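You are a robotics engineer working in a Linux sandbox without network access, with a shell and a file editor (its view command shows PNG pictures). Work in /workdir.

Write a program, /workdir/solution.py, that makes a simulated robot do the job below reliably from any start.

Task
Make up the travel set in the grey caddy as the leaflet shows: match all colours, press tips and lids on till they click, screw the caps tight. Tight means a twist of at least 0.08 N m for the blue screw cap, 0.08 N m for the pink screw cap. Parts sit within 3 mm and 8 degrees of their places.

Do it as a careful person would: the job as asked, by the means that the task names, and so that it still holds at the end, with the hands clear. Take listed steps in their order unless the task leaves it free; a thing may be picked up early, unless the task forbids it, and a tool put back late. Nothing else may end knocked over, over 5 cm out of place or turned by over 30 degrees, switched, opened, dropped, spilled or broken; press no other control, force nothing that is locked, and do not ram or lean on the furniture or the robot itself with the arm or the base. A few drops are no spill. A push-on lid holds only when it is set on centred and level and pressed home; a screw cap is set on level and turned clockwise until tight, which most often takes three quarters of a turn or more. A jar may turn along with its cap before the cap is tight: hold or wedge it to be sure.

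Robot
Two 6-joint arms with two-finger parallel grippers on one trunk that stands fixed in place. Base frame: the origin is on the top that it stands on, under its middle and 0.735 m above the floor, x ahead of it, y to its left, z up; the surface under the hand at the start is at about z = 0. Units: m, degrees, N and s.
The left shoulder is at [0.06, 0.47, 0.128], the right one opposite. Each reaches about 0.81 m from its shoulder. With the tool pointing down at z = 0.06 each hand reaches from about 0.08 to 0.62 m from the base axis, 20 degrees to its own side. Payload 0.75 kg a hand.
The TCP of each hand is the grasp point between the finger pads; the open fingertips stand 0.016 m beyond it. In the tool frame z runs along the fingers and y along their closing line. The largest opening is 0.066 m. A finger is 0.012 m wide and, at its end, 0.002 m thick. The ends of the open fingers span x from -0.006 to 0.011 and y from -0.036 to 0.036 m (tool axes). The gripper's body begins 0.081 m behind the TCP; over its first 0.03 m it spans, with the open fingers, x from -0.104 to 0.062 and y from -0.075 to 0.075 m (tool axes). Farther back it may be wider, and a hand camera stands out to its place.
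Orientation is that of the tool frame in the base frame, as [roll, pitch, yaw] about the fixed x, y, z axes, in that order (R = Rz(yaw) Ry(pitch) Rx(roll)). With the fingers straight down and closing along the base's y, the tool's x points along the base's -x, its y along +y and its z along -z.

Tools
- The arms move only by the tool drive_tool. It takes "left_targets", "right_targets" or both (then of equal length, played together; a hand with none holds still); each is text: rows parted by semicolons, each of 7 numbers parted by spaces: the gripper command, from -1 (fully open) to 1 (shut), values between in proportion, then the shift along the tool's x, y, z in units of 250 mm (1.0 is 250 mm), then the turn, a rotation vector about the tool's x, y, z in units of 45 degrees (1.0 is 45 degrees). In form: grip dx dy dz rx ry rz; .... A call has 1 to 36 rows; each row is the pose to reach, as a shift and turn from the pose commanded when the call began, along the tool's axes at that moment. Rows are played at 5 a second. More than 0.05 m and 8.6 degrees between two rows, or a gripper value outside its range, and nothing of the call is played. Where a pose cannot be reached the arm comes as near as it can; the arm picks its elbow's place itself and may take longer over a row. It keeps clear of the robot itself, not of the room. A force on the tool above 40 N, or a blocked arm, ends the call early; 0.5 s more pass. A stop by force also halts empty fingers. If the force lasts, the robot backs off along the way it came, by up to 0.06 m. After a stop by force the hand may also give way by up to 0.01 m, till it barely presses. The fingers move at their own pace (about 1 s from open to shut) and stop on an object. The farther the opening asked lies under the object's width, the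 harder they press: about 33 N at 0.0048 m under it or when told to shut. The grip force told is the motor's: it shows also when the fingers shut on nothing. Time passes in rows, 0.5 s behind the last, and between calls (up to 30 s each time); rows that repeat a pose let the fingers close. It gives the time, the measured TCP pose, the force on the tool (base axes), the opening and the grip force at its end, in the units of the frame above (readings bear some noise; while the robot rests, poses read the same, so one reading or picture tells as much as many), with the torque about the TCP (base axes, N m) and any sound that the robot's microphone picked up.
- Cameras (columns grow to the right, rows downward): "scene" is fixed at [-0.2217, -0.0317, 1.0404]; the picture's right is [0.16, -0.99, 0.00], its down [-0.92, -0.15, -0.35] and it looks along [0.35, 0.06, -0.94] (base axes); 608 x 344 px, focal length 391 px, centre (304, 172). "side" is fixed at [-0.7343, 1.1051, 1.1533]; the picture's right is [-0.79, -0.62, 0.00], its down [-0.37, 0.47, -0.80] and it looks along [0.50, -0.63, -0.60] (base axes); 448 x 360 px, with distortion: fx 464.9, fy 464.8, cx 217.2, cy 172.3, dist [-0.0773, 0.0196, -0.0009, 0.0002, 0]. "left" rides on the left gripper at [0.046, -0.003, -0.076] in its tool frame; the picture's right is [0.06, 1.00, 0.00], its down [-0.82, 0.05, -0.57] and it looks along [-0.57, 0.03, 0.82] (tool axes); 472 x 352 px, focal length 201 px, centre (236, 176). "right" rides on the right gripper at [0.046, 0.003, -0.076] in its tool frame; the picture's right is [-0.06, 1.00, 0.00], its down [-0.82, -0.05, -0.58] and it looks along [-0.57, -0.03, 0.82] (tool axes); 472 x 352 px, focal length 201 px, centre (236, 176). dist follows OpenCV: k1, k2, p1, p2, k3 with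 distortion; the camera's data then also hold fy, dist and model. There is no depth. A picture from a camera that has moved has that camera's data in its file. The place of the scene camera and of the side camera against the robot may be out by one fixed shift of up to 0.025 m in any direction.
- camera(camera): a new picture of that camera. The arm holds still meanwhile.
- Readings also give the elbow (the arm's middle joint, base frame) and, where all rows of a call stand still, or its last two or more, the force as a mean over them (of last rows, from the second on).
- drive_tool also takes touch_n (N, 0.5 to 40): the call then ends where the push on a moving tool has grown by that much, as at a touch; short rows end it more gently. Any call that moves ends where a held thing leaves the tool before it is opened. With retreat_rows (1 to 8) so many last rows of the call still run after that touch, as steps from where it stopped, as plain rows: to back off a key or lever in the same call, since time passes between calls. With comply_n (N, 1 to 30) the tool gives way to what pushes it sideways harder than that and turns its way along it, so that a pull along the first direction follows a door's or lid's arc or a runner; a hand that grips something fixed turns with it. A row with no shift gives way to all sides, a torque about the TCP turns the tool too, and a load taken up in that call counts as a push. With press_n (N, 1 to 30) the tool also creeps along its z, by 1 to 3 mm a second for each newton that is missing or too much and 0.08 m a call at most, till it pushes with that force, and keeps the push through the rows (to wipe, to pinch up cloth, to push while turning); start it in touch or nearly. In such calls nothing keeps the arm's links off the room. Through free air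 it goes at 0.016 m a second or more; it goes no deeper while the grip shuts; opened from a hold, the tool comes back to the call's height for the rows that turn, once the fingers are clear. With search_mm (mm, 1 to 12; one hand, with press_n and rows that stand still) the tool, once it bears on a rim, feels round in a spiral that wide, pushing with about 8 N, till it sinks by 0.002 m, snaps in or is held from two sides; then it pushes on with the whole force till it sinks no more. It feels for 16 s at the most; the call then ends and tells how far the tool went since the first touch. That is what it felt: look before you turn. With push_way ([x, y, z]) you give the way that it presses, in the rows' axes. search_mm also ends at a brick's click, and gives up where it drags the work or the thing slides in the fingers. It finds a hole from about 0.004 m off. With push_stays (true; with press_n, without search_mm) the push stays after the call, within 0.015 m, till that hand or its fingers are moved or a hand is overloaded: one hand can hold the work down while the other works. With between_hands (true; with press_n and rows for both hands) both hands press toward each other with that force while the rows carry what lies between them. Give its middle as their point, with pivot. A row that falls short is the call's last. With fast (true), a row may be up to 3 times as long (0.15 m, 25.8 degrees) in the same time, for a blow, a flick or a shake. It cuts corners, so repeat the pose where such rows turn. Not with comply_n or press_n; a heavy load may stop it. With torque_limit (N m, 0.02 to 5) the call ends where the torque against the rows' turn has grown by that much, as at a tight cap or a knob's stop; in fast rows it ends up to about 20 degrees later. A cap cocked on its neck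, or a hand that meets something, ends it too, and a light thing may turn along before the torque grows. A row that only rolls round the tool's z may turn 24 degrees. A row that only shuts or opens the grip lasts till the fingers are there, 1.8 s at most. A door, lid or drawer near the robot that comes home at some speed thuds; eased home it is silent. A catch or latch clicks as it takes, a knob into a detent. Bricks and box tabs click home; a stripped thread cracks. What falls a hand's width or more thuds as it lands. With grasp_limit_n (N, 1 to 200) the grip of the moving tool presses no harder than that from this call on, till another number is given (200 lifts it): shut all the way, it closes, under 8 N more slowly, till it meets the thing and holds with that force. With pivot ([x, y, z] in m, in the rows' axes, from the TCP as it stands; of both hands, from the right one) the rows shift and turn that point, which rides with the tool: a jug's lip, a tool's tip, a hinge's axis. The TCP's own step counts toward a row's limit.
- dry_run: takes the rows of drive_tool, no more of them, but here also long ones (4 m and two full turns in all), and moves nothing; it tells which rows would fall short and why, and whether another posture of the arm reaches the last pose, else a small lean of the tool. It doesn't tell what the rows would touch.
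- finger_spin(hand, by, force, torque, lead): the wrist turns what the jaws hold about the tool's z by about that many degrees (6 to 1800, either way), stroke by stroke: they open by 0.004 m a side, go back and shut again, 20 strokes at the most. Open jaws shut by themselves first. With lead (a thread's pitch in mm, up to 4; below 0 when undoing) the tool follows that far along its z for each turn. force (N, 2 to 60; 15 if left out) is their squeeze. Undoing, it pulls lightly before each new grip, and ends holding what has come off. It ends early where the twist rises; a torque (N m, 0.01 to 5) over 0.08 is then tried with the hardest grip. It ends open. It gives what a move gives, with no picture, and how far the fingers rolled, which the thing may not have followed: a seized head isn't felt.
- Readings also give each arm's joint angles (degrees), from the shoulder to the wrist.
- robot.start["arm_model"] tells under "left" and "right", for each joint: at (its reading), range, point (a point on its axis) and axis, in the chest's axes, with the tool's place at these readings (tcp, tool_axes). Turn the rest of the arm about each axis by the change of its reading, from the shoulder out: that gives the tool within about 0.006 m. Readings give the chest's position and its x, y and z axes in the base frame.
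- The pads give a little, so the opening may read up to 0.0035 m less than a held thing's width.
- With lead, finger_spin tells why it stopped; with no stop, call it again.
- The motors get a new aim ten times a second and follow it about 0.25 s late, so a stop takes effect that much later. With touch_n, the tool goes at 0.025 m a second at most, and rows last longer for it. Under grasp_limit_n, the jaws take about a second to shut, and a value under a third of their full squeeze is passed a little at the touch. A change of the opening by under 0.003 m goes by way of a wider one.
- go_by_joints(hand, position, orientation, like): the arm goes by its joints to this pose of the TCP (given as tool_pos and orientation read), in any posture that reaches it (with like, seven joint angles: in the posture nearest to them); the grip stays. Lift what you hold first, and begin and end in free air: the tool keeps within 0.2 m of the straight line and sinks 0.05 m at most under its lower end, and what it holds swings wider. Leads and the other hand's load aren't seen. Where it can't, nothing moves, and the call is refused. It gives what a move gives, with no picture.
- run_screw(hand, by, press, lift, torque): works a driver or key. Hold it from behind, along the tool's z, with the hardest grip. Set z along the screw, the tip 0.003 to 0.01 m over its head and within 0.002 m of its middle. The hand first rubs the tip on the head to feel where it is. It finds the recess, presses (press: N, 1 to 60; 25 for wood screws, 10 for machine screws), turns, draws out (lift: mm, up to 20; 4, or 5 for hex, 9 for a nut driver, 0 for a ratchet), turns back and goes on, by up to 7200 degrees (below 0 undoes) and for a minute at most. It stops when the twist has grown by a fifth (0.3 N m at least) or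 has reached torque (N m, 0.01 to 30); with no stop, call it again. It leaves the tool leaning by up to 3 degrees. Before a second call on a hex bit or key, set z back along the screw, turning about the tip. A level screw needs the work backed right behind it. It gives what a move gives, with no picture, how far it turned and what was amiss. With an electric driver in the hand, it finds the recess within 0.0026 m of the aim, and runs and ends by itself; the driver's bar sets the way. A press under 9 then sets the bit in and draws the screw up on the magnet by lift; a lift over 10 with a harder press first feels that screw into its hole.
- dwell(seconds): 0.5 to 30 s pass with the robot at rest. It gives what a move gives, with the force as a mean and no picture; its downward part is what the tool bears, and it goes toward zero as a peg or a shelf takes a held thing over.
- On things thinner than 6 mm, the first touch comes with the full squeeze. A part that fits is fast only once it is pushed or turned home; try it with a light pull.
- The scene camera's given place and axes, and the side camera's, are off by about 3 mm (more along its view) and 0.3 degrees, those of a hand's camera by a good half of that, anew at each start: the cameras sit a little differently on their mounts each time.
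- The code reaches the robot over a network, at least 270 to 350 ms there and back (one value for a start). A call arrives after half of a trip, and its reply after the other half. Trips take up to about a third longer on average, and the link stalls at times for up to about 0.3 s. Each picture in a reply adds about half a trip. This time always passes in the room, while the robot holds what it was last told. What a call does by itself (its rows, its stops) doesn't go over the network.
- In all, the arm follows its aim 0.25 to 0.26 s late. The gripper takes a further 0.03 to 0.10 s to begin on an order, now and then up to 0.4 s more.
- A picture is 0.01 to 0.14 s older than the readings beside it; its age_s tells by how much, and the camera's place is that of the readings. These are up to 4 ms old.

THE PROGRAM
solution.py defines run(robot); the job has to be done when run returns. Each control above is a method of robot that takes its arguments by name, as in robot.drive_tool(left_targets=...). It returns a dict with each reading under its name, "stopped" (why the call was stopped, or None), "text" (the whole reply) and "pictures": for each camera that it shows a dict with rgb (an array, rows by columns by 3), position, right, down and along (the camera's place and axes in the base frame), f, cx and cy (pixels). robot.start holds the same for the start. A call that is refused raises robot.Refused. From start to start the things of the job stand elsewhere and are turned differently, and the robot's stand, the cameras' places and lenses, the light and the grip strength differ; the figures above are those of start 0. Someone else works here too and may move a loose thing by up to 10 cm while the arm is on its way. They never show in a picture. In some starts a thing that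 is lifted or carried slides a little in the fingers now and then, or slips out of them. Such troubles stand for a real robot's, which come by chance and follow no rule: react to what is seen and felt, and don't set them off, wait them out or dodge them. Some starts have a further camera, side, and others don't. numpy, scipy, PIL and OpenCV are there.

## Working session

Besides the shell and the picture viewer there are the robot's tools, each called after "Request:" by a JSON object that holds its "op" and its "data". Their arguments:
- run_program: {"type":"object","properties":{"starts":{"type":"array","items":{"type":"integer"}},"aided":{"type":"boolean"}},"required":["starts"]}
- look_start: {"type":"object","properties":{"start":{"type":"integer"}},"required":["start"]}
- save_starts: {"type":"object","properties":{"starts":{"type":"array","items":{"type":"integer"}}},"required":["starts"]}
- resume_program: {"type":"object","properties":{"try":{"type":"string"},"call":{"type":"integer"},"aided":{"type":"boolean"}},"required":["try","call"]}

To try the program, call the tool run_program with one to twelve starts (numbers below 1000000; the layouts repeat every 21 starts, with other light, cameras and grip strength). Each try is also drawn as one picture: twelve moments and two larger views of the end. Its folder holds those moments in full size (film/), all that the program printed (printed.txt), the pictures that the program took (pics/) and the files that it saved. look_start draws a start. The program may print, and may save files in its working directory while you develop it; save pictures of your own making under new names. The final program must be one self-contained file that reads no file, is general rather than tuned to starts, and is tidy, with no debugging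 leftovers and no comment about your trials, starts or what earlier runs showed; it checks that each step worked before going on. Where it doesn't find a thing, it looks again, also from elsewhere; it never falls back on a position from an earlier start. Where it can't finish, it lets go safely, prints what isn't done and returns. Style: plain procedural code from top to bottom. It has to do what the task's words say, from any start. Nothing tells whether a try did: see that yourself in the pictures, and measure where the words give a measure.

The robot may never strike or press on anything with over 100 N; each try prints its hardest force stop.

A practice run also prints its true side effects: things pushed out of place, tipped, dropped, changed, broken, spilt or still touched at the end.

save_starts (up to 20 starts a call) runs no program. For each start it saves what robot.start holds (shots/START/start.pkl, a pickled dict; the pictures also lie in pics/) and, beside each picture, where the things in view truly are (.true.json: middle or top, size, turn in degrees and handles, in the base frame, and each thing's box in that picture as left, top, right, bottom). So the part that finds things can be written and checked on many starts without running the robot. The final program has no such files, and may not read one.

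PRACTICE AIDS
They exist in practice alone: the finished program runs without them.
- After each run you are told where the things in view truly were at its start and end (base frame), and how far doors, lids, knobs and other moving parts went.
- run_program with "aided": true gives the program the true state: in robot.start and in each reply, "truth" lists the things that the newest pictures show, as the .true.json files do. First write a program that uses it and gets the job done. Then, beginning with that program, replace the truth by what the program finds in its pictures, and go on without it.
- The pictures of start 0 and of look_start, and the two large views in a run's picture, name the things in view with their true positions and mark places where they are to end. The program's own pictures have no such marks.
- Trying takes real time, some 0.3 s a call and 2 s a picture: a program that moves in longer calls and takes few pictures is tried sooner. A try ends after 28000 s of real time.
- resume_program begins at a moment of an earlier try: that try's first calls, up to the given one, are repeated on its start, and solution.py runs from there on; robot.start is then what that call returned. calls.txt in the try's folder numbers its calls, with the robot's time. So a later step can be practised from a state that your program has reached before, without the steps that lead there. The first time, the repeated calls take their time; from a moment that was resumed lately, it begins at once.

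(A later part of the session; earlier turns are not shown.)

```bash
cd /workdir && cat src/5_find.py
```

```text
# ---------------------------------------------------------------- finding things

def blobs(view, colour, least=4):
    """Middle (pixels) and area of each patch of this colour."""
    mask = ((tone(view, colour) > 0) & (view['fingers'] == 0)).astype(np.uint8)
    _, _, stats, middles = cv2.connectedComponentsWithStats(mask)
    keep = stats[1:, cv2.CC_STAT_AREA] >= least
    return middles[1:][keep], stats[1:, cv2.CC_STAT_AREA][keep]


def on_level(view, at, height):
    """Where the rays through these pixels meet a level plane."""
    rays = rotated(view['camera'], np.c_[(at - view['middle']) / view['focal'], np.ones(len(at))])
    eye = view['camera'][:3, 3]
    return eye + rays * ((height - eye[Z]) / np.minimum(rays[:, Z], -1e-3))[..., None]


def on_table(points):
    return (points[..., X] > -0.13) & (points[..., X] < 0.52) & (abs(points[..., Y]) < 0.56)


def caddy_in(view, guesses=(), least=0.6):
    """The caddy's pose as this one view has it, found by pairs of its coloured dots; None if it doesn't show."""
    eye, dots, guesses = view['camera'][:3, 3], [], list(guesses)
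    for colour in ('blue', 'pink', 'green'):
        at, areas = blobs(view, colour, 3)
        points = on_level(view, at, CADDY_TOP * MM)
        usual = np.pi * (DOTS[colour][2] * MM * view['focal'] / mapped(inverse(view['camera']), points)[:, Z]) ** 2
        keep = on_table(points) & (areas < 2.5 * usual) & (areas > 0.15 * usual)
        dots += [(np.r_[DOTS[colour][:2], CADDY_TOP] * MM, point) for point in points[keep]]
    for k, (own_a, a) in enumerate(dots):
        for own_b, b in dots[:k]:
            scale = length(own_b - own_a) / length(b - a)
            if 0.82 < scale < 1.22:
                yaw = np.arctan2(*(b - a)[1::-1]) - np.arctan2(*(own_b - own_a)[1::-1])
                guesses.append(shift(*(eye + scale * (a - eye))) @ turn(Z, yaw) @ shift(*-own_a))
    quick = [fit('caddy', guess, [view], (8, 8, 8, 4, 4, 4), reaches=(6, 4), things={}) for guess in guesses]
    best = None
    for trial in sorted(quick, key=lambda trial: -trial['count'])[:3]:
        trial = fit('caddy', trial['pose'], [view], (20, 20, 20, 8, 8, 8), reaches=(5, 3, 3, 2, 1.5), things={})
        if trial['share'] > least and trial['count'] > (best['count'] if best else 70):
            best = trial
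    return best


def calibrate(sightings):
    """Fits both arms' joint errors and camera mounts to sightings of the caddy; gives the caddy's pose."""
    spread = np.r_[[3 * DEG] * 6, [2 * MM] * 3, [0.2 * DEG] * 3, 0.025 * DEG, 0.02 * DEG, 0.12 * DEG, 4 * MM, 4 * MM, 1.5 * MM]
    guess = upright(shift(z=-sightings[0]['pose'][Z, 3]) @ sightings[0]['pose'])

    def adopt(values):
        for hand, own in zip(HANDS, values[:36].reshape(2, 18) * spread):
            arms[hand].update(error=own[:6], mount=arms[hand]['given mount'] @ nudged(pose(), own[6:12]),
                              flex=FLEX + [0, own[12], own[13], own[14], own[14], 0], base=shift(*own[15:]))
        return nudged(guess, [values[36] * 0.05, values[37] * 0.05, 0, 0, 0, values[38] * 0.2])

    def misses(values):
        caddy, result = adopt(values), [values]
        for hand in HANDS:
            own = [s for s in sightings if s['view']['hand'] == hand]
            if own:
                cameras = tool_pose(hand, np.array([s['view']['q'] for s in own])) @ arms[hand]['mount']
                result += [s['scale'] @ offset(camera @ s['seen'], caddy) for s, camera in zip(own, cameras)]
        return np.concatenate(result)

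    for sighting in sightings:
        play_of_joints = jacobian(sighting['view']['hand'], sighting['view']['q'], guess[:3, 3]) * 0.04 * DEG
        doubt = np.linalg.inv(sighting['information'] + np.eye(6)) + play_of_joints @ play_of_joints.T
        sighting['scale'] = np.linalg.cholesky(np.linalg.inv(doubt)).T
    values = least_squares(misses, np.zeros(39), max_nfev=8).x
    values = least_squares(misses, values, loss='soft_l1', max_nfev=10).x
    for sighting, miss in zip(sorted(sightings, key=lambda s: s['view']['hand']), misses(values)[39:].reshape(-1, 6)):
        sighting['miss'] = length(miss)
    return adopt(values)


def balance_colours(views):
    for hand in HANDS:
        colours = np.vstack([view['raw'][::4, ::4][view['fingers'][::4, ::4] == 0] for view in views if view['hand'] == hand])
        plain = colours[(colours.min(1) > 100) & (colours.max(1) < 245) & (colours.min(1) > 0.72 * colours.max(1))]
        cast = np.median(plain / plain.mean(1, keepdims=True), 0)
        arms[hand]['balance'] = cast.max() / cast


def sight_caddy(views, guesses=()):
    sightings = []
    for view in views:
        found = caddy_in(prepare(view), guesses)
        if found:
            sightings.append({**found, 'view': view, 'seen': inverse(view['camera']) @ found['pose']})
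    return sightings


# ---------------------------------------------------------------- finding parts

# Tilts in which each kind of part comes to rest on a level face, and others to try for one that leans on something.
RESTS = {'bottle': ((0, 90), (50,)), 'cap': ((0, 90, 180), ()), 'tip': ((0, 104, 65), ()), 'lid': ((0,), (20, 90)),
         'case': ((0,), ()), 'applicator': ((90,), (0,)), 'mirror': ((90,), (0,)), 'board': ((0,), ())}
# What each board holds upright, and where.
HOLDERS = {'left board': ('applicator', (0, 65, 8)), 'right board': ('mirror', (0, 66, 8))}
HELD_UPRIGHT = ('applicator', 'mirror')
# The turn about its axis that leaves a part as it was; those not named are round.
SYMMETRY = {'bottle': 90, 'case': 360, 'mirror': 360}
LOOSE = ('blue bottle', 'pink bottle', 'blue cap', 'pink cap', 'blue tip', 'pink tip', 'green lid', 'case', 'white lid')


def kind(name):
    return name.split()[-1]


def middle_of(name, frame):
    return mapped(frame, SHAPES[name]['centre'])


def ground(points):
    """Height of the table, board or caddy under each point."""
    heights = np.zeros(points.shape[:-1])
    for name, top in (('left board', BOARD_TOP), ('right board', BOARD_TOP), ('caddy', CADDY_TOP)):
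        if name in place:
            over = (abs(mapped(inverse(place[name]), points)[..., :2]) < SHAPES[name]['half'][:2] - 1.5 * MM).all(-1)
            heights[over] = top * MM
    return heights


def dropped(name, frames):
    """The poses, raised or lowered till the thing touches the ground."""
    if name in ('leaflet', 'case', *HOLDERS):
        return frames
    points = mapped(frames, SHAPES[name]['hull'])
    return shift(z=(ground(points) - points[..., Z]).max(-1)) @ frames


def silhouette(view, name):
    mask = np.zeros(view['fingers'].shape, np.uint8)
    local = mapped(inverse(view['camera']) @ place[name], SHAPES[name]['hull'])
    if local[:, Z].min() > 0.02:
        outline = cv2.convexHull(np.round(pixels(view, local)).astype(np.int32))
        cv2.polylines(cv2.fillConvexPoly(mask, outline, 1), [outline], True, 1, 3)
    return mask


def evidence(view, name):
    """What each pixel says for a thing's colour, and whether it has a say at all.

    Pixels that the fingers or other parts account for have none; colour on the leaflet or off the table counts less.
    """
    if 'plain' not in view:
        at = np.mgrid[:view['fingers'].shape[0]:4, :view['fingers'].shape[1]:4][::-1].reshape(2, -1).T + 1.5
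        floor, eye = on_level(view, at, 0), view['camera'][:3, 3]
        plain = on_table(floor)
        if name != 'leaflet':
            near, far = mapped(inverse(place['leaflet']), eye), mapped(inverse(place['leaflet']), floor)
            on_panel = near + (far - near) * (near[Z] / (near[Z] - far[:, Z:]))
            plain &= (far[:, Z] > 0) | (abs(on_panel - SHAPES['leaflet']['centre']) > SHAPES['leaflet']['half'])[:, :2].any(1)
        plain = cv2.resize(plain.reshape(-1, (view['fingers'].shape[1] + 3) // 4).astype(np.float32), view['fingers'].shape[::-1])
        if name != 'leaflet':
            view['plain'] = plain
    say = 1 - view['fingers']
    for other in SEATS:
        if other in place and other != name:
            say &= 1 - silhouette(view, other)
    most = 0.4 + 0.6 * (plain if name == 'leaflet' else view['plain'])
    colour = cv2.dilate(tone(view, SHAPES[name]['colour']), np.ones((3, 3) if name == 'case' else (1, 1)))
    return cv2.merge([np.clip(colour, -0.3 if name == 'case' else -0.8, most) * say, say.astype(np.float32)])


def coverage(name, frames, views, maps, stride=1):
    """For each pose: how much of the picture speaks for it less how much against it, and how much has a say."""
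    total, skin = np.zeros(frames.shape[:-2] + (2,)), SHAPES[name]['skin'][::stride]
    for view, image in zip(views, maps):
        seen = inverse(view['camera']) @ frames
        local, faces = mapped(seen, skin[:, :3]), rotated(seen, skin[:, 3:])
        sizes = np.maximum(-(faces * local).sum(-1), 0) * (local[..., Z] > 0.03) / np.maximum(local[..., Z], 0.03) ** 3
        weight = stride * view['focal'] ** 2 * length(middle_of(name, seen))[..., None] / 0.25
        total += weight * (sample(image, pixels(view, local)) * sizes[..., None]).sum(-2)
    return total[..., 0], total[..., 1]


def views_on(point, views, things):
    """Indices of the views that have the point in sight."""
    chosen = []
    for k, view in enumerate(views):
        local = mapped(inverse(view['camera']), point)
        inside = (abs(pixels(view, local) - view['middle']) < view['middle'] + 20).all()
        if local[Z] > 0.03 and inside and not hidden(view, point[None], things)[0]:
            chosen.append(k)
    return chosen


def rest_poses(name):
    """The ways in which a thing may lie, with its middle at the origin."""
    if name == 'leaflet':
        return turn(Z, np.arange(-120, -59, 10) * DEG) @ turn(X, 62 * DEG) @ shift(*-SHAPES[name]['skin'][:, :3].mean(0))
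    about = SHAPES[name]['skin'][:, :3].mean(0)
    frames = []
    for tilt in sum(RESTS[kind(name)], ()):
        span = 360 if tilt % 180 else {'board': 180, 'mirror': 180, 'bottle': 90}.get(kind(name), 1)
        frames.append(turn(Z, np.arange(0, span, 22.5) * DEG) @ turn(X, tilt * DEG) @ shift(*-about))
    return np.concatenate(frames)


def patches(image, level):
    """Middle (pixels) and area of each patch over this level, save the faint ones."""
    _, labels, stats, middles = cv2.connectedComponentsWithStats((image > level).astype(np.uint8))
    return [(middles[k], stats[k, cv2.CC_STAT_AREA]) for k in np.unique(labels[image > max(level, 0.45)])]


def seeds_of(name, views, maps):
    """Rest poses laid on each patch of the thing's colour."""
    rests = rest_poses(name)
    usual = length(SHAPES[name]['skin'][:, 3:]).sum() / 4
    heights = -mapped(rests, SHAPES[name]['hull'])[..., Z].min(-1)
    if name in ('leaflet', 'case'):
        heights = -rests[:, Z, 3] + 4 * MM * (name == 'case')
    for view, image in zip(views, maps):
        for at, area in patches(image[..., 0], 0.15) + patches(image[..., 0], 0.7) * (name == 'white lid'):
            points = on_level(view, at[None], heights[:, None])[:, 0]
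            share = area / usual * (length(points[0] - view['camera'][:3, 3]) / view['focal']) ** 2
            if area >= 5 and 0.08 < share < 6 and on_table(points[0]) and SIDE.get(name.split()[0], 0) * points[0, Y] >= 0:
                frames = shift(*points.T) @ rests
                lifts = (dropped(name, frames) - frames)[:, Z, 3]
                yield points[0] + lifts[0] * UP, dropped(name, shift(*on_level(view, at[None], (heights + lifts)[:, None])[:, 0].T) @ rests)


def improved(name, frame, views, maps):
    """Searches round a pose for one that covers its colour better."""
    rng = np.random.default_rng(0)
    size = SHAPES[name]['half'][:2].min() * 1.4
    tipping = 0 if name in ('leaflet', *HOLDERS) else 8 * DEG
    spread = np.r_[[min(0.3 * size, 0.02) + 0.002] * 2, 0.003 * (name == 'case'), tipping, tipping, 12 * DEG]
    for scale in (1, 1, 0.7, 0.5, 0.35, 0.25):
        about = pose(position=mapped(frame, SHAPES[name]['skin'][:, :3].mean(0)))
        steps = rng.normal(0, 1, (48, 6)) * spread * scale * rng.integers(0, 2, (48, 2))[:, [0, 0, 0, 1, 1, 0]]
        frames = dropped(name, nudged(about, steps) @ inverse(about) @ frame)
        frame = frames[coverage(name, frames, views, maps, 2)[0].argmax()]
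    return frame


def candidates(name, views, count=5):
    """The likeliest poses of a thing, each with the views that show it."""
    maps = [evidence(view, name) for view in views]
    blocking = {other: place[other] for other in ('mast', 'mast foot', 'caddy', 'left base', 'right base')}
    solid = {other: frame for other, frame in all_but(name, 'table', 'caddy', *HOLDERS).items()}
    found = []
    for point, frames in seeds_of(name, views, maps):
        some = views_on(point, views, blocking if name == 'leaflet' else {**blocking, 'leaflet': place['leaflet']})
        gains = coverage(name, frames, [views[k] for k in some], [maps[k] for k in some], 4)[0]
        for k in np.argsort(-gains)[:3]:
            if gains[k] > 0:
                found.append((gains[k], frames[k], some))
    chosen = []
    for _, frame, some in sorted(found, key=lambda entry: -entry[0]):
        if name != 'leaflet' and distance(mapped(frame, SHAPES[name]['hull']), solid, 0.0).min() < -0.008:
            continue
        if all(length(middle_of(name, frame) - middle_of(name, other)) > 0.012 or frame[:3, Z] @ other[:3, Z] < 0.8 for other, _ in chosen):
            chosen.append((frame, some))
        if len(chosen) == count:
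            break
    for frame, some in chosen:
        own, own_maps = [views[k] for k in some], [maps[k] for k in some]
        yield improved(name, frame, own, own_maps), own, own_maps


def centre_of(name, frame):
    return pose(position=middle_of(name, frame))


def may_lean(name, frame):
    """Whether anything stands close enough for the part to lean on."""
    points = mapped(frame, SHAPES[name]['centre'] + SHAPES[name]['half'] * np.mgrid[-1:1:9j, -1:1:9j, -1:1:9j].reshape(3, -1).T)
    points[:, Z] = ground(points) + 4.5 * MM
    return distance(points, all_but(name), 0.004).min() < 0.004


def settled(name, frame, leaning):
    """The pose in which a part found about so would rest on a level face; None if it leans too much for that."""
    tilt = min(RESTS[kind(name)][0] + RESTS[kind(name)][1][:kind(name) in HELD_UPRIGHT], key=lambda tilt: abs(tilt * DEG - lean(frame)))
    slack = {'tip': 30, 'applicator': 12, 'mirror': 12, 'cap': 11, 'bottle': 4, 'lid': 13, 'case': 3.5}[kind(name)]
    up = rotated(inverse(frame), UP)
    side = unit(up * [1, 1, 0])
    if kind(name) in ('bottle', 'mirror'):
        side = np.round(side)
    wanted = unit(side * np.sin(tilt * DEG) + UP * np.cos(tilt * DEG))
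    about = centre_of(name, frame)
    swing = unit(np.cross(rotated(frame, wanted), UP)) * np.arccos(min(up @ wanted, 1))
    level = nudged(about, np.r_[0, 0, 0, swing]) @ inverse(about) @ frame
    points = mapped(level, SHAPES[name]['hull'])
    lowest = points[points[:, Z] < points[:, Z].min() + 1.5 * MM]
    drop = points[:, Z].min() - np.median(ground(lowest))
    return None if drop < -6 * MM or leaning and (length(swing) > slack * DEG or drop > 6 * MM) else raised(level, -drop)


def turned_over(name, frame):
    about = shift(*SHAPES[name]['centre'])
    return frame @ about @ turn(X, np.pi) @ inverse(about)


def wrong_way_round(name, frame, views):
    """Whether the views show a cap's bore at the other end."""
    ends = [end @ turn(X, np.pi) for end in (frame, turned_over(name, frame))]
    here, there = (sum(hollowness(view, end, 8.1, 11.4, all_but(name)) for view in views) for end in ends)
    return there > here


def fit_loose(name, expected, views, reaches):
    """Fits a loose part; one that is found to rest on a level face, or has nothing to lean on, is taken to do so exactly."""
    found = fit(name, expected, views, (4, 4, 2, 6, 6, 8), centre_of(name, expected), reaches=reaches)
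    if kind(name) == 'cap' and wrong_way_round(name, found['pose'], views):
        expected = turned_over(name, expected)
        found = fit(name, expected, views, (4, 4, 2, 6, 6, 8), centre_of(name, expected), turned_over(name, found['pose']))
    leaning = may_lean(name, found['pose'])
    level = settled(name, found['pose'], leaning)
    if level is not None:
        firm = fit(name, level, views, (3, 3, 1.5, 0.2, 0.2, 3), centre_of(name, level), reaches=(4, 3, 2, 1.5))
        if not leaning or firm['count'] > (0.6 if kind(name) in ('tip', *HELD_UPRIGHT) else 0.85) * found['count']:
            found = firm
    if kind(name) not in SYMMETRY:
        found['pose'] = found['pose'] @ turn(Z, -heading(inverse(expected) @ found['pose']))
    return found


def lookalikes(name, frame, views):
    """Poses that cover the part's colour just as well, as far as their edges make them worth a try."""
    if name == 'case':
        ring = shift(*SHAPES[name]['skin'][:, :3].mean(0))
        spun = upright(frame @ ring) @ turn(Z, np.arange(0, 360, 15) * DEG) @ inverse(ring)
        near = sorted(views, key=lambda view: -len(edges_in_view(name, frame, view, {})[0]) / length(view['camera'][:3, 3] - frame[:3, 3]))
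        trials = [fit(name, other, near[:4], (2, 2, 2, 8, 8, 8), frame @ ring, reaches=(5, 4, 2), things={}) for other in spun]
        return [trial['pose'] for trial in sorted(trials, key=lambda trial: -trial['share'])[:2]]
    return [frame]


def locate(name, views):
    """The best fit of a loose part anywhere in these views, or None."""
    best = None
    for frame, own, maps in [(other, own, maps) for frame, own, maps in candidates(name, views, {'case': 2, 'white lid': 10}.get(name, 5))
                             for other in lookalikes(name, frame, own)]:
        found = fit_loose(name, frame, own, (4, 3, 2, 1.5))
        gain, area = coverage(name, found['pose'], own, maps)
        found.update(merit=max(gain, 0) * found['share'] ** 2, filled=gain / (area + 1e-6), views=len(own))
        if not best or found['merit'] > best['merit']:
            best = found
    return best


def locate_fixtures(views):
    """Finds the leaflet, the boards and what these hold."""
    trials = [fit('leaflet', frame, own, (8, 8, 1, 0.3, 0.3, 3), reaches=(8, 5, 3, 2)) for frame, own, _ in candidates('leaflet', views, 3)]
    if trials:
        place['leaflet'] = max(trials, key=lambda trial: trial['count'])['pose']
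    for view in views:
        view.pop('plain', None)
    for board, (name, spot) in HOLDERS.items():
        trials = [fit(board, frame @ turn(Z, quarter * DEG), own, (15, 15, 1, 0.2, 0.2, 8), reaches=(14, 10, 6, 4, 2))
                  for frame, own, _ in candidates(board, views, 2) for quarter in (0, 90)]
        if trials:
            best = max(trials, key=lambda trial: trial['count'])
            frames = [upright(best['pose']) @ turn(Z, half * DEG) @ shift(z=-best['pose'][Z, 3]) for half in (0, 180)]
            held = [fit(name, frame @ shift(*np.array(spot) * MM), views, (2, 2, 1, 1, 1, 2), reaches=(4, 3, 2, 1.5)) for frame in frames]
            k = int(held[1]['count'] > held[0]['count'])
            place[board] = frames[k]
            place[name], status[name] = held[k]['pose'], 'loose'
```

```bash
cd /workdir && cat src/6_plan.py src/9_run.py
```

```text
# ---------------------------------------------------------------- planning grasps

FINGERTIP, PAD_MIDDLE = 16 * MM, 2.5 * MM
ROUND, SQUARE = tuple(range(0, 360, 15)), (0, 90, 180, 270)
CROSSWISE = tuple(spin for spin in ROUND if not 45 < spin % 180 < 135)
# Where each kind of part may be pinched: x, z, how far behind the fingertips, the width there, and the closing lines about its axis.
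PINCHES = {'bottle': ((0, 38, 7, 26, SQUARE), (0, 34, 4, 26, SQUARE)),
           'tip': ((0, 15.5, 3, 11, ROUND), (0, 17, 2, 11, ROUND), (0, 8, 4, 14.5, ROUND)),
           'cap': ((0, 21, 8, 23, ROUND), (0, 19, 4, 23, ROUND)),
           'lid': ((0, 6.5, 4, 29, ROUND),),
           'case': ((18, 13, 3, 24, CROSSWISE), (-18, 13, 3, 24, CROSSWISE)),
           'mirror': ((0, 33, 7, 4, (0, 180)), (0, 45, 7, 4, (0, 180)), (0, 38, -1, 48, (90, 270))),
           'applicator': ((0, 36, 6, 12, ROUND), (0, 36, 2, 12, ROUND))}
SLANTS = np.arange(-168, 169, 12) * DEG
# What it costs to set a part down on the way and take it anew.
DETOUR = 2.0


def hold_of(pinch, slant, spin):
    """A part's pose in the tool frame."""
    x, z, inset = np.array(pinch[:3]) * MM
    return shift(PAD_MIDDLE, 0, FINGERTIP - inset) @ turn(Y, np.pi + slant) @ turn(Z, -spin) @ shift(-x, 0, -z)


def comfort(hand, tools, opening, things, leeway=0.0):
    """For each series of tool poses, a cost that grows near limits and obstacles (inf: impossible)."""
    q = joints_for(hand, tools)
    spare = np.minimum(q - JOINT_RANGE[0], JOINT_RANGE[1] - q) / DEG
    cost = (np.clip(1 - spare / [12, 12, 28, 20, 25, 15], 0, 1) ** 2).sum(-1).max(-1) * 3
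    cost[~(spare + leeway / 2 > [4, 4, 6, 4, 4, 4]).all((-1, -2))] = np.inf
    cost[~(abs(np.diff(q, axis=-2)) < 35 * DEG).all((-1, -2))] = np.inf
    body = {name: frame for name, frame in things.items() if name in FURNITURE and name != 'table' or name == 'leaflet'}
    floor = {name: frame for name, frame in things.items() if name in ('table', 'caddy', *HOLDERS)}
    rest = {name: frame for name, frame in things.items() if name not in body and name not in floor}
    for group, least, ample in ((floor, -0.3, 2.5), (rest, 1, 7), (body, 3, 16), (None, 0, 18)):
        good = np.isfinite(cost)
        if good.any():
            flat = q[good].reshape(-1, 6)
            if group is None:
                gaps = self_clearance(hand, flat, opening, home(other_hand(hand)), ample * MM)
            else:
                gaps = clearance(hand, flat, opening, group, None, ample * MM)
            gaps = gaps.reshape(good.sum(), -1).min(1) / MM
            cost[good] += np.where(gaps + leeway < least, np.inf, 3 * ((ample - gaps) / (ample - least)) ** 2)
    return cost


def cheapest(hand, tools, openings, things, leeway=0.0):
    """Cost of each series of tool poses with the best of the openings (each with its own cost), and that opening."""
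    costs = np.array([comfort(hand, tools, opening, things, leeway) + extra for opening, extra in openings])
    return costs.min(0), np.array(openings)[costs.argmin(0), 0]


def approach(grasp):
    """Tool poses on the way to a grasp, from the last look on, and up again."""
    return np.stack([grasp @ shift(z=-0.04), grasp @ shift(z=-0.018), grasp, raised(grasp, 0.025), raised(grasp, 0.06)], -3)


def grasps_of(name, frame, hand, things, leeway=0.0):
    """The ways in which the hand can take a part that lies so."""
    grasps = []
    for rank, pinch in enumerate(PINCHES[kind(name)]):
        width, spins = pinch[3] * MM, np.array(pinch[4]) * DEG
        finger = FINGER_BALLS + [0, width / 2, 0, 0]
        balls = np.vstack([finger, finger * [1, -1, 1, 1], HAND_BALLS])
        holds = hold_of(pinch, SLANTS[:, None], spins)
        tools = frame @ inverse(holds)
        fits = (tools[..., Z, Z] < -0.45) & (abs(tools[..., Z, Y]) < 0.4)
        fits[fits] = (depth_outside(name, holds[fits], balls[:, :3]) - balls[:, 3]).min(-1) > -0.6 * MM
        tools = tools[fits]
        costs, openings = cheapest(hand, approach(tools), ((width + 0.018, 0), (width + 0.011, 0.6), (width + 0.006, 1.8)), things, leeway)
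        costs += (lean(tools @ turn(X, np.pi)) / (40 * DEG)) ** 2 + (tools[:, Z, Y] / 0.2) ** 2 + 0.3 * rank ** 3
        for tried_name, tried_tool in session['tried']:
            near = length((tools - tried_tool)[:, :3].reshape(-1, 12) * ([1, 1, 1, 30] * 3))
            costs += 3 * (tried_name == name) * np.exp(-(near / 0.7) ** 2)
        for cost, opening, slant, spin in zip(costs, openings, *np.nonzero(fits)):
            if np.isfinite(cost):
                grasps.append({'cost': cost, 'hand': hand, 'pinch': pinch, 'slant': SLANTS[slant], 'spin': spins[spin], 'opening': opening})
    return grasps


def best_plan(name, grasps, goal, depth, things):
    """The best of the grasps for setting the part down at the goal, coming from depth above it; None if none will do."""
    step = SYMMETRY.get(kind(name), 15) * DEG
    known, best = {}, None
    for grasp in sorted(grasps, key=lambda grasp: grasp['cost']):
        cost = grasp['cost'] + ((grasp['slant'] - 4 * DEG) / (45 * DEG)) ** 2 * (depth > 0)
        if best and cost >= best['cost'] or depth > 0 and abs(grasp['slant']) > 90 * DEG:
            continue
        spin = (grasp['spin'] + 1e-6) % step
        key = grasp['hand'], grasp['pinch'], grasp['slant'], round(spin, 3)
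        if key not in known:
            width, turns = grasp['pinch'][3] * MM, np.arange(0, 359 * DEG, step)
            tools = goal @ turn(Z, turns) @ inverse(hold_of(grasp['pinch'], grasp['slant'], spin))
            series = np.stack([raised(tools, height) for height in (0, depth / 2 + 0.01, depth + 0.025, depth + 0.06)], 1)
            costs, releases = cheapest(grasp['hand'], series, ((width + 0.01, 0), (width + 0.005, 0.5)), things)
            costs += (tools[:, Z, Y] / 0.2) ** 2 + (depth == 0) * (lean(tools @ turn(X, np.pi)) / (40 * DEG)) ** 2
            known[key] = costs.min(), releases[costs.argmin()], turns[costs.argmin()]
        extra, release, turned = known[key]
        if cost + extra < (best['cost'] if best else np.inf):
            best = {**grasp, 'cost': cost + extra, 'release': release, 'turn': turned + spin - grasp['spin']}
    return best


def free_spots(name, hand):
    """Open, level places that the hand reaches with ease; the best first."""
    grid = np.mgrid[0.0:0.44:0.02, 0.08:0.44:0.02, 0:1].reshape(3, -1).T * [1, SIDE[hand], 1]
    around = ground(grid[:, None] + rotated(turn(Z, np.arange(0, 360, 30) * DEG), [0.045, 0, 0]))
    grid[:, Z] = around.max(1)
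    room = distance(grid + 0.012 * UP, all_but(name, 'table', *HOLDERS), 0.1)
    level = (np.ptp(around, axis=1) == 0) & (distance(grid + 0.004 * UP, all_but(name, 'table'), 0.01) > 0.003)
    for board in HOLDERS:
        if board in place:
            posts = mapped(place[board], np.c_[SHAPES[board]['blocks'][1:, :2], np.zeros(3)])
            level &= length((grid[:, None] - posts)[..., :2]).min(1) > 0.05
    merit = room - 0.4 * abs(length((grid - SHOULDER[hand])[:, :2]) - 0.3) - ~level
    spots = []
    for k in np.argsort(-merit):
        if len(spots) < 2 and level[k] and room[k] > 0.04 and all(length(grid[k] - spot) > 0.08 for spot in spots):
            spots.append(grid[k])
    return spots


def resting_poses(name, spot):
    """The ways in which a part can be left on this spot."""
    frames = []
    for tilt in RESTS[kind(name)][0][:2]:
        span = 360 if tilt or name == 'case' else 1
        frames += list(turn(Z, np.arange(0, span, 40) * DEG) @ turn(Y, tilt * DEG) @ shift(*-SHAPES[name]['centre']))
    return [shift(*spot) @ raised(frame, -mapped(frame, SHAPES[name]['hull'])[:, Z].min()) for frame in frames]


def plan_for(name, aside=False):
    """How to bring the part to its seat or, where that is awkward, first to a better place (its 'stop'); None if there is no way."""
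    if kind(name) not in SYMMETRY:
        axis = place[name][:3, Z]
        place[name] = shift(*place[name][:3, 3]) @ turn(Z, np.arctan2(axis[Y], axis[X])) @ turn(Y, lean(place[name]))
    things, detour = all_but(name), DETOUR * (1 + 2 * session['moved'].count(name))
    seat, depth = None if aside else seat_of(name), SEATS[name][2] * MM
    for leeway in (0, 2, 4.5):
        grasps = {hand: grasps_of(name, place[name], hand, things, leeway) for hand in HANDS}
        best = None if aside else best_plan(name, grasps['left'] + grasps['right'], seat, depth, things)
        for hand in sorted(HANDS, key=lambda hand: -SIDE[hand] * place[name][Y, 3]):
            if not grasps[hand] or best and best['cost'] < min(grasp['cost'] for grasp in grasps[hand]) + detour:
                continue
            for stop in (stop for spot in free_spots(name, hand) for stop in resting_poses(name, spot)):
                first = best_plan(name, grasps[hand], stop, 0, things)
                if not first or best and first['cost'] + detour > best['cost']:
                    continue
                second = {'cost': 0} if aside else best_plan(name, grasps_of(name, stop, hand, things), seat, depth, things)
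                cost = first['cost'] + detour + (second['cost'] if second else 30)
                if not best or cost < best['cost']:
                    best = {**first, 'cost': cost, 'stop': stop}
        if best:
            return best
    return None


def overhead(hand, tool, opening):
    """Joint angles above this tool pose: clear of any part, as far as the arm can rise there."""
    low = clearance(hand, joints_for(hand, tool), opening, {'table': pose()}, load_of(hand), SAFE_HEIGHT)[0]
    tools = raised(tool, (SAFE_HEIGHT - low) * np.linspace(1, 0, 6))
    good = np.isfinite(comfort(hand, tools[:, None], opening, all_but(arms[hand]['part'])))
    return joints_for(hand, tools[good.argmax() if good.any() else -1])


def viewpoints(point, taken):
    """Hands and joint angles for a look at the point; the best come first, and differ most from the views taken."""
    yaw, pitch, roll = np.mgrid[0:360:30, -25:26:25, -25:26:25].reshape(3, -1)
    tools = pointing_down(*point, yaw, pitch, roll) @ shift(0.026, 0, -0.14)
    tools = raised(tools, np.maximum(SAFE_HEIGHT + 0.025 - tools[:, Z, 3], 0))
    options = []
    for hand in HANDS:
        q, cameras = joints_for(hand, tools), tools @ arms[hand]['mount']
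        costs = comfort(hand, tools[:, None], OPEN, place) + 0.3 * abs(q - arms[hand]['q']).max(1) + (not parked(other_hand(hand)))
        for view in taken:
            costs += 3 * np.exp(-(length(cameras[:, :3, 3] - view['camera'][:3, 3]) / 0.1) ** 2)
        for k in np.flatnonzero(np.isfinite(costs)):
            options.append((costs[k] + 5 * hidden({'camera': cameras[k]}, point[None] + 0.03 * UP, all_but(*SEATS))[0], hand, q[k]))
    return [option[1:] for option in sorted(options, key=lambda option: option[0])]


# ---------------------------------------------------------------- the job

# Tool poses of the right hand (x, y, z, yaw, pitch, roll) that show the table, and the caddy from all sides.
SURVEY = ((0.11, -0.17, 0.18, -30, 10, -20), (0.15, 0, 0.16, -30, -20, -10), (0.11, -0.11, 0.16, 75, -20, -20),
          (0.14, -0.22, 0.16, 75, 20, 30), (0.15, -0.06, 0.15, 180, -10, 0), (0.21, -0.08, 0.17, 165, -30, -30),
          (0.26, -0.26, 0.24, 165, 30, 20))
# The leaflet's steps.
STEPS = (('blue bottle', 'pink bottle'), ('blue tip', 'pink tip'), ('blue cap', 'pink cap'), ('case',),
         ('green lid', 'white lid'), ('mirror',), ('applicator',))


def begin(robot):
    session.clear()
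    session.update(robot=robot, heard='', tried=[], moved=[], fast=set())
    status.update(dict.fromkeys(SEATS, 'lost'))
    place.clear()
    place.update(FURNITURE, leaflet=shift(0.355, 0, 0) @ turn(Z, -90 * DEG) @ LEAFLET_PANEL)
    for hand in HANDS:
        picture = robot.start['pictures'].get(hand) or robot.camera(camera=hand)['pictures'][hand]
        mount = inverse(read_pose(robot.start, hand)) @ camera_pose(picture)
        arms[hand] = {'sure': False, 'bias': np.zeros(6), 'balance': np.ones(3, np.float32), 'opening': OPEN, 'part': None,
                      'mount': mount, 'given mount': mount}
    forget_errors()
    note(robot.start)


def forget_errors():
    for arm in arms.values():
        arm.update(error=np.zeros(6), flex=np.zeros(6), base=pose())


def survey_pictures(step_aside):
    views = []
    for hand in sorted(HANDS, key=lambda hand: -abs(tool_pose(hand)[Y, 3])):
        travel(hand, home(hand), OPEN)
    for hand in HANDS:
        for spot in SURVEY:
            mirrored = np.multiply(np.add(spot, (0, step_aside, 0, 0, 0, 0)), (1, -1, 1, -1, 1, -1) if hand == 'left' else 1)
            try:
                travel(hand, joints_for(hand, pointing_down(*mirrored)))
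                stay(hand)
                views.append(look(hand))
            except Trouble as trouble:
                print(trouble)
        travel(hand, home(hand))
    return views


def survey():
    """Looks over the table with both hands, learns the arms' errors from the caddy, and finds everything."""
    for step_aside in (0, 0.03, -0.03):
        forget_errors()
        views = survey_pictures(step_aside)
        for hand in HANDS:
            learn_mount(hand, views)
        balance_colours(views)
        sightings = sight_caddy(views)
        if len(sightings) < 4:
            continue
        sightings = sight_caddy(views, [calibrate(sightings)])
        place['caddy'] = calibrate(sightings)
        dbg('misses', np.array([sighting['miss'] for sighting in sightings]))
        good = [sighting['view']['hand'] for sighting in sightings if sighting['miss'] < 6]
        if min(map(good.count, HANDS)) >= 3 and len(good) >= len(sightings) - 2:
            break
    if 'caddy' not in place:
        raise Trouble('the caddy is not to be seen')
    locate_fixtures([prepare(view) for view in views])
    for name in LOOSE:
        found = locate(name, views)
        if found:
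            place[name], status[name] = found['pose'], 'loose' if convincing(found) else 'lost'
        dbg('found', name, status[name], found and (middle_of(name, found['pose']) / MM, lean(found['pose']) / DEG, found['share'], found['filled']))


def ready(name):
    """Whether the part is still to be done, and what must come before it is."""
    before = name.replace('cap', 'tip') if kind(name) == 'cap' else SEATS[name][0]
    return status[name] != 'done' and status.get(before, 'done') == 'done'


def in_the_way(name):
    """The loose part that lies closest by this one or its seat, if any lies close and has not been moved yet."""
    points = np.vstack([mapped(frame, SHAPES[name]['hull']) for frame in (place[name], seat_of(name))])
    gaps = {other: distance(points, {other: place[other]}, 0.03).min() for other in LOOSE
            if other != name and status[other] == 'loose' and other not in session['moved']}
    return min((other for other in gaps if gaps[other] < 0.025), key=gaps.get, default=None)


def work_on(name, make_room):
    """Goes on with a part from however it stands, till it is done or there is trouble."""
    try:
        for _ in range(5):
            dbg('== ', name, status[name])
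            if status[name] == 'lost':
                hunt(name)
            elif status[name] == 'loose' and make_room and in_the_way(name):
                deliver(in_the_way(name), aside=True)
            elif status[name] == 'loose':
                deliver(name)
            elif status[name] == 'started' and kind(name) == 'cap':
                screw(name)
            elif status[name] == 'started':
                push_again(name)
            dbg_truth(name)
            if status[name] == 'done':
                break
    except Trouble as trouble:
        print('%s: %s' % (name, trouble))
        dbg('TROUBLE', name, trouble)
        for hand in HANDS:
            recover(hand)


def inspect():
    """Looks at the set from up to three sides; a part that shows at home in none of the views is looked for anew."""
    views, doubtful = [], [name for name in SEATS if status[name] == 'done' and kind(name) != 'tip']
    while doubtful and len(views) < 3:
        view = look_at(place['caddy'][:3, 3] + 0.04 * UP, views)
        if not view:
            return
        views.append(view)
        heights = {name: height_in_seat(name, view) for name in doubtful}
        doubtful = [name for name in doubtful if heights[name] is None or heights[name] > 3.5 * MM]
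        dbg('doubtful', doubtful)
    status.update(dict.fromkeys(doubtful, 'lost'))


def make_up_set():
    for round_number in range(2):
        for step in STEPS:
            for attempt in range(6 - 3 * round_number):
                for name in filter(ready, step):
                    work_on(name, attempt in (2, 4))
            dbg_checkpoint(step[0])
        if not round_number:
            inspect()


def run(robot):
    begin(robot)
    try:
        survey()
        dbg_checkpoint('survey')
        make_up_set()
    except Trouble as trouble:
        print(trouble)
    for hand in sorted(HANDS, key=parked):
        try:
            park(hand)
        except Trouble as trouble:
            print(trouble)
    missing = [name for name in SEATS if status[name] != 'done']
    print('Not done: ' + ', '.join(missing) if missing else 'The travel set is made up.')
```

```bash
cd /workdir && sed -n 1,300p src/7_handle.py
```

```text
# ---------------------------------------------------------------- keeping track

# Per part: what it goes into or onto, where it sits there, and how far that lies under the mouth.
SEATS = {'blue bottle': ('caddy', (*POCKETS['blue bottle'], 8), 20), 'pink bottle': ('caddy', (*POCKETS['pink bottle'], 8), 20),
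         'blue tip': ('blue bottle', (0, 0, 59), 7), 'pink tip': ('pink bottle', (0, 0, 59), 7),
         'blue cap': ('blue bottle', (0, 0, 55), 13.5), 'pink cap': ('pink bottle', (0, 0, 55), 13.5),
         'case': ('caddy', (*POCKETS['case'], 22), 6),
         'green lid': ('case', (*WELLS['green lid'], 9), 8), 'white lid': ('case', (*WELLS['white lid'], 9), 8),
         'mirror': ('caddy', (*POCKETS['mirror'], 10), 18), 'applicator': ('caddy', (*POCKETS['applicator'], 8), 20)}
SNAPPING = ('tip', 'lid')
SEARCH_GRID = np.mgrid[0:0.37:0.18, -0.425:0.43:0.17, 0:1].reshape(3, -1).T

# How each part stands: 'lost', 'loose', 'started' (in its seat, but not home or not fast) or 'done'.
status = {}


def seat_of(name):
    host, spot, _ = SEATS[name]
    return place[host] @ shift(*np.array(spot) * MM)


def turn_in_seat(name):
    """The nearest turn about its axis with which the part fits its seat."""
    angle, step = heading(inverse(seat_of(name)) @ place[name]), SYMMETRY.get(kind(name), 0) * DEG
    return np.round(angle / step) * step if step else angle


def move_with_riders(name, frame):
    for rider, (host, _, _) in SEATS.items():
        if host == name and status[rider] in ('started', 'done'):
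            move_with_riders(rider, frame @ inverse(place[name]) @ place[rider])
    place[name] = pose(Rotation.from_matrix(frame[:3, :3]).as_matrix(), frame[:3, 3])


def refit_caddy(view):
    """Finds the caddy again, near its place or wherever it has got to; tells whether it showed."""
    before = place['caddy']
    for afar in (False, True):
        if afar:
            found = caddy_in(view, least=0.35)
            if not found:
                break
            move_with_riders('caddy', found['pose'])
        level = upright(raised(place['caddy'], -place['caddy'][Z, 3]))
        found = fit('caddy', level, [view], (3, 3, 1, 0.4, 0.4, 2), start=place['caddy'], reaches=(8, 5, 3, 2, 1.5))
        dbg('  caddy', afar, found['share'], found['count'], found['move'])
        if found['share'] > 0.55 and found['count'] > 40:
            move_with_riders('caddy', found['pose'])
            return True
    move_with_riders('caddy', before)
    return False


def sight_seat(name, view):
    """Finds the caddy and, within the play of its pocket, what the part goes onto; tells whether they showed."""
    host = SEATS[name][0]
    if not refit_caddy(view):
        return False
    if host != 'caddy':
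        found = fit(host, seat_of(host) @ turn(Z, turn_in_seat(host)), [view], (0.25, 0.25, 0.1, 0.5, 0.5, 0.5), reaches=(4, 3, 2, 1.5))
        dbg('  host', host, found['share'], found['count'], found['move'])
        move_with_riders(host, found['pose'])
    return True


def height_in_seat(name, view):
    """How far above home the part stands in its seat; None if it doesn't show there."""
    if status.get(SEATS[name][0], 'done') != 'done' or not sight_seat(name, view):
        return None
    seat = seat_of(name) @ turn(Z, turn_in_seat(name) if name in place else 0)
    if edge_on(name, seat, view):
        return None
    sliding = kind(name) not in ('cap', *SNAPPING)
    sway = 2 if sliding else 0.7
    trials = [fit(name, raised(seat, height * MM), [view], (0.4, 0.4, 1.5, sway, sway, 0.6), reaches=(3, 2, 1.5))
              for height in np.arange(0, 0.75 * SEATS[name][2], 3)]
    found = max(trials, key=lambda trial: trial['count'] * trial['share'])
    if sliding and found['count'] * found['share'] < 1.3 * trials[0]['count'] * trials[0]['share'] + 4:
        found = trials[0]
    free = fit(name, found['pose'], [view], (3, 3, 3, 6, 6, 6), centre_of(name, found['pose']), reaches=(6, 4, 3, 2, 1.5))
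    dbg('  in seat', name, found['share'], found['count'], 'free', free['count'], free['move'], offset(found['pose'], seat) / [MM, MM, MM, DEG, DEG, DEG])
    if found['share'] < (0.55 if sliding else 0.4) or found['count'] < 8 or free['count'] > 1.4 * found['count'] + 8:
        return None
    move_with_riders(name, found['pose'])
    return found['pose'][Z, 3] - seat[Z, 3]


def judge(name, view, leeway=3.5):
    """Sets the part's status if it shows in its seat; tells whether it does."""
    height = height_in_seat(name, view)
    if height is not None:
        home_will_do = kind(name) not in ('cap', *SNAPPING)
        status[name] = 'done' if name in session['fast'] or home_will_do and height < leeway * MM else 'started'
    return height is not None


def convincing(found):
    return bool(found) and found['share'] > max(0.5, 0.95 - found['filled']) and found['filled'] > 0.2 and found['count'] > 12


def review(name, view):
    """Brings a loose part's place up to date as far as this view shows it; tells whether it lay as thought."""
    frames = shift(*np.mgrid[-10:11:2, -10:11:2, 0:1].reshape(3, -1) * MM) @ place[name]
    starts = place[name], frames[coverage(name, frames, [view], [evidence(view, name)], 3)[0].argmax()]
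    trials = [fit(name, frame, [view], (3, 3, 1, 0.5, 0.5, 2), centre_of(name, frame), reaches=(4, 3, 2, 1.5)) for frame in starts]
    found = trials[0] if trials[0]['share'] > 0.65 else max(trials, key=lambda trial: trial['count'])
    dbg('  review', name, found['share'], found['count'], offset(found['pose'], place[name])[:3] / MM)
    if trials[0]['total'] < 12:
        return True
    if found['share'] > 0.45:
        place[name] = found['pose']
        return True
    found = locate(name, [view])
    if convincing(found):
        place[name] = found['pose']
    else:
        status[name] = 'lost'
    return False


def review_around(point, view):
    """Reviews the loose parts near the point; tells whether they all lay as thought."""
    held = arms[view['hand']]['part']
    near = [name for name in SEATS if status[name] == 'loose' and name != held and length((place[name][:3, 3] - point)[:2]) < 0.13]
    return all([review(name, view) for name in near])


def refit_held(hand, view):
    """Notices where the part has slid or swung in the fingers; each counts only if it fits far better."""
    arm = arms[hand]
    name, expected = arm['part'], view['tool'] @ arm['anchor']
    pivot = view['tool'] @ shift(PAD_MIDDLE, 0, 0.011)
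    best = fit(name, expected, [view], (0.3, 0.3, 0.1, 0.1, 0.2, 0.3), pivot, reaches=(3, 2, 1.5))
    dbg('  held', name, best['share'], best['count'], best['move'])
    for play, swings in ((0.2, (0,)), (6, (-14, 0, 14))):
        starts = [pivot @ shift(z=slide * MM) @ turn(Y, swing * DEG) @ inverse(pivot) @ expected for slide in (0, 4, 8) for swing in swings]
        trials = [fit(name, expected, [view], (2, 0.3, 4, 0.2, play, 1), pivot, start, (7, 5, 3, 2, 1.5))
                  for start in (starts if best['share'] < 0.55 else [expected])]
        slid = max(trials, key=lambda trial: trial['count'])
        if slid['count'] > 1.3 * best['count'] + 8:
            dbg('  SLID', slid['share'], slid['count'], slid['move'])
            best, arm['anchor'] = slid, inverse(view['tool']) @ slid['pose']
    place[name], arm['hold'] = best['pose'], inverse(view['tool']) @ best['pose']


def side_looks(hand, tool):
    """Views from either side of a tool pose, which itself has the mirror edge-on."""
    for side in (1, -1):
        goal = overhead(hand, tool @ shift(y=0.05 * side), arms[hand]['opening'])
        if within_range(goal) and plan_path(hand, arms[hand]['q'], goal, arms[hand]['opening']):
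            travel(hand, goal)
            yield look(hand)


def look_at(point, taken):
    """A new view of the point, or None if no hand gets there."""
    for hand, q in viewpoints(point, taken)[:4]:
        try:
            park(other_hand(hand))
            travel(hand, q, OPEN)
            stay(hand)
            return look(hand)
        except Trouble:
            continue
    return None


def hunt(name):
    """Looks for a lost part from several sides: first round where it last was, then all over the table."""
    last = middle_of(name, dropped(name, place[name])) if name in place else place['caddy'][:3, 3]
    points = [last] * 3 + sorted(SEARCH_GRID, key=lambda point: length(point - last))
    views, checked = [], [last]
    while points:
        point = points.pop(0)
        view = look_at(point, views)
        if not view:
            continue
        views.append(view)
        if length(point - place['caddy'][:3, 3]) < 0.15 and judge(name, view):
            return
        review_around(point, view)
        found = locate(name, views)
        dbg('  hunt', name, point / MM, found and (middle_of(name, found['pose']) / MM, found['share'], found['filled'], found['count'], found['views']))
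        if convincing(found) and found['views'] > 1:
            place[name], status[name] = found['pose'], 'loose'
            session['fast'].discard(name)
            return
        if found and found['share'] > 0.35 and length(middle_of(name, found['pose']) - checked).min() > 0.03:
            checked.append(middle_of(name, found['pose']))
            points[:0] = checked[-1:] * 2
    raise Trouble('the %s is not to be seen' % name)


# ---------------------------------------------------------------- handling parts

# Per kind of part, on its way in: its tilt, how far its low edge starts short of the wall, how far that edge stands out,
# the push against the wall, how deep it is led then, the least depth at which it is truly in, and where its corner points.
ENTRIES = {'bottle': (9, 2.2, 16, 1.0, 5, 15, 45), 'tip': (13, 1.6, 4.2, 0.7, 5, 3, 0), 'cap': (5, -1.2, 11, 0.5, 8, 4.7, 0),
           'case': (7, 2.5, 33, 1.0, 5, 3.3, 45), 'lid': (7, -2, 14.5, 0.9, 5, 3.5, 0),
           'mirror': (13, 4.2, 22.6, 0.9, 5, 10, 25), 'applicator': (12, 2, 5.9, 0.8, 5, 13, 0)}
ENTRY_UNITS = np.array([DEG, MM, MM, 1, MM, MM, DEG])
CAP_PINCH, CAP_OPENING, CAP_STEP = (-2.5, 21, 8, 23), 0.034, 24 * DEG
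# A cap is tight when it resists by this much more than it does while running down its thread.
TIGHT_TWIST = 0.095


def grasp_pose(name, plan):
    return place[name] @ inverse(hold_of(plan['pinch'], plan['slant'], plan['spin']))


def between_pads(name, hold, plan):
    """A part's pose in the tool once the pads have squared it up."""
    pinch = np.array([plan['pinch'][0], 0, plan['pinch'][1]]) * MM
    own = rotated(inverse(hold), [0, 1, 0]) * [1, 1, 0]
    if kind(name) in ('bottle', 'mirror'):
        own = np.round(own)
    twist = np.cross(rotated(hold, unit(own)), [0, 1, 0])
    return nudged(hold @ shift(*pinch), np.r_[0, -mapped(hold, pinch)[Y], 0, twist]) @ shift(*-pinch)


def sight_part(name, views):
    """Finds the part again in the close views on the way to it; those from before it has moved are dropped."""
    if status[name] == 'started':
        seen = any([height_in_seat(name, view) is not None for view in views])
    else:
        found = fit_loose(name, place[name], views, (7, 5, 3, 2, 1.5))
        if len(views) > 1 and name != 'mirror':
            kept = fit(name, found['pose'], views[-1:], (0.5, 0.5, 0.5, 0.2, 0.2, 0.5), centre_of(name, found['pose']), reaches=(3, 2, 1.5))
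            latest = fit_loose(name, found['pose'], views[-1:], (9, 7, 5, 3, 2, 1.5))
            if latest['count'] > 1.35 * kept['count'] + 8:
                dbg('  MOVED', kept['count'], latest['count'])
                found, views[:] = latest, views[-1:]
        dbg('  loose', name, found['share'], found['count'], offset(found['pose'], place[name]) / [MM, MM, MM, DEG, DEG, DEG], 'tilt', lean(found['pose']) / DEG)
        seen = found['share'] > 0.4
        place[name] = found['pose'] if seen else place[name]
    if not seen:
        status[name] = 'lost'
        raise Trouble('the %s is not where it was' % name)


def shut_on(name, plan):
    hand = plan['hand']
    arm = arms[hand]
    stay(hand, 0.0)
    dbg('  gripped', arm['width'] / MM)
    if not -4 < arm['width'] / MM - plan['pinch'][3] < 1.5 or arm['width'] < 0.3 * MM:
        status[name] = 'lost'
        raise Trouble('the fingers have missed the %s' % name)
    hold = between_pads(name, inverse(tool_pose(hand)) @ place[name], plan)
    dbg('  hold', offset(hold, hold_of(plan['pinch'], plan['slant'], plan['spin'])) / [MM, MM, MM, DEG, DEG, DEG])
    arm.update(part=name, hold=hold, anchor=hold, grip=arm['width'], origin=place[name])


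def grip(name, plan):
    """Closes in on the part, looking again at each stage, and shuts the fingers on it."""
    hand, planned = plan['hand'], grasp_pose(name, plan)
    session['tried'].append((name, planned))
    park(other_hand(hand))
    travel(hand, overhead(hand, planned @ shift(z=-0.04), plan['opening']), plan['opening'])
    view = look(hand)
    if length(place[name][:3, 3] - place['caddy'][:3, 3]) < 0.14:
        refit_caddy(view)
    if not review_around(place[name][:3, 3], view):
        raise Trouble('things near the %s have moved' % name)
    views = list(side_looks(hand, planned @ shift(z=-0.04))) if name == 'mirror' else []
    travel(hand, joints_for(hand, grasp_pose(name, plan) @ shift(z=-0.04)))
    for back in (0.016, 0):
        views.append(look(hand))
        sight_part(name, views)
        change = offset(grasp_pose(name, plan), planned)
        if length(change[:3]) > 0.015 or length(change[3:]) > 12 * DEG:
            raise Trouble('the %s lies otherwise than it seemed' % name)
        glide(hand, grasp_pose(name, plan) @ shift(z=-back))
    trim(hand, grasp_pose(name, plan), [PAD_MIDDLE, 0, 0.012], 0.9 * MM, 3)
    sight_part(name, views + [look(hand)])
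    if arms[hand]['push'] > 9 or length((grasp_pose(name, plan) - tool_pose(hand))[:3, 3]) > 0.006:
        raise Trouble('the fingers do not get round the %s' % name)
    shut_on(name, plan)


def open_up(hand, opening):
    follow(hand, arms[hand]['q'][None], free=False)
    arms[hand]['part'] = None
    stay(hand, opening)


def let_go(hand, opening):
    open_up(hand, opening)
    glide(hand, raised(tool_pose(hand), 0.04))


def set_down(hand, goal):
    """Leaves the held part at the goal."""
    arm = arms[hand]
    name = arm['part']
    travel(hand, overhead(hand, raised(goal, 0.025) @ inverse(arm['hold']), arm['width']))
    view = look(hand)
    refit_held(hand, view)
```

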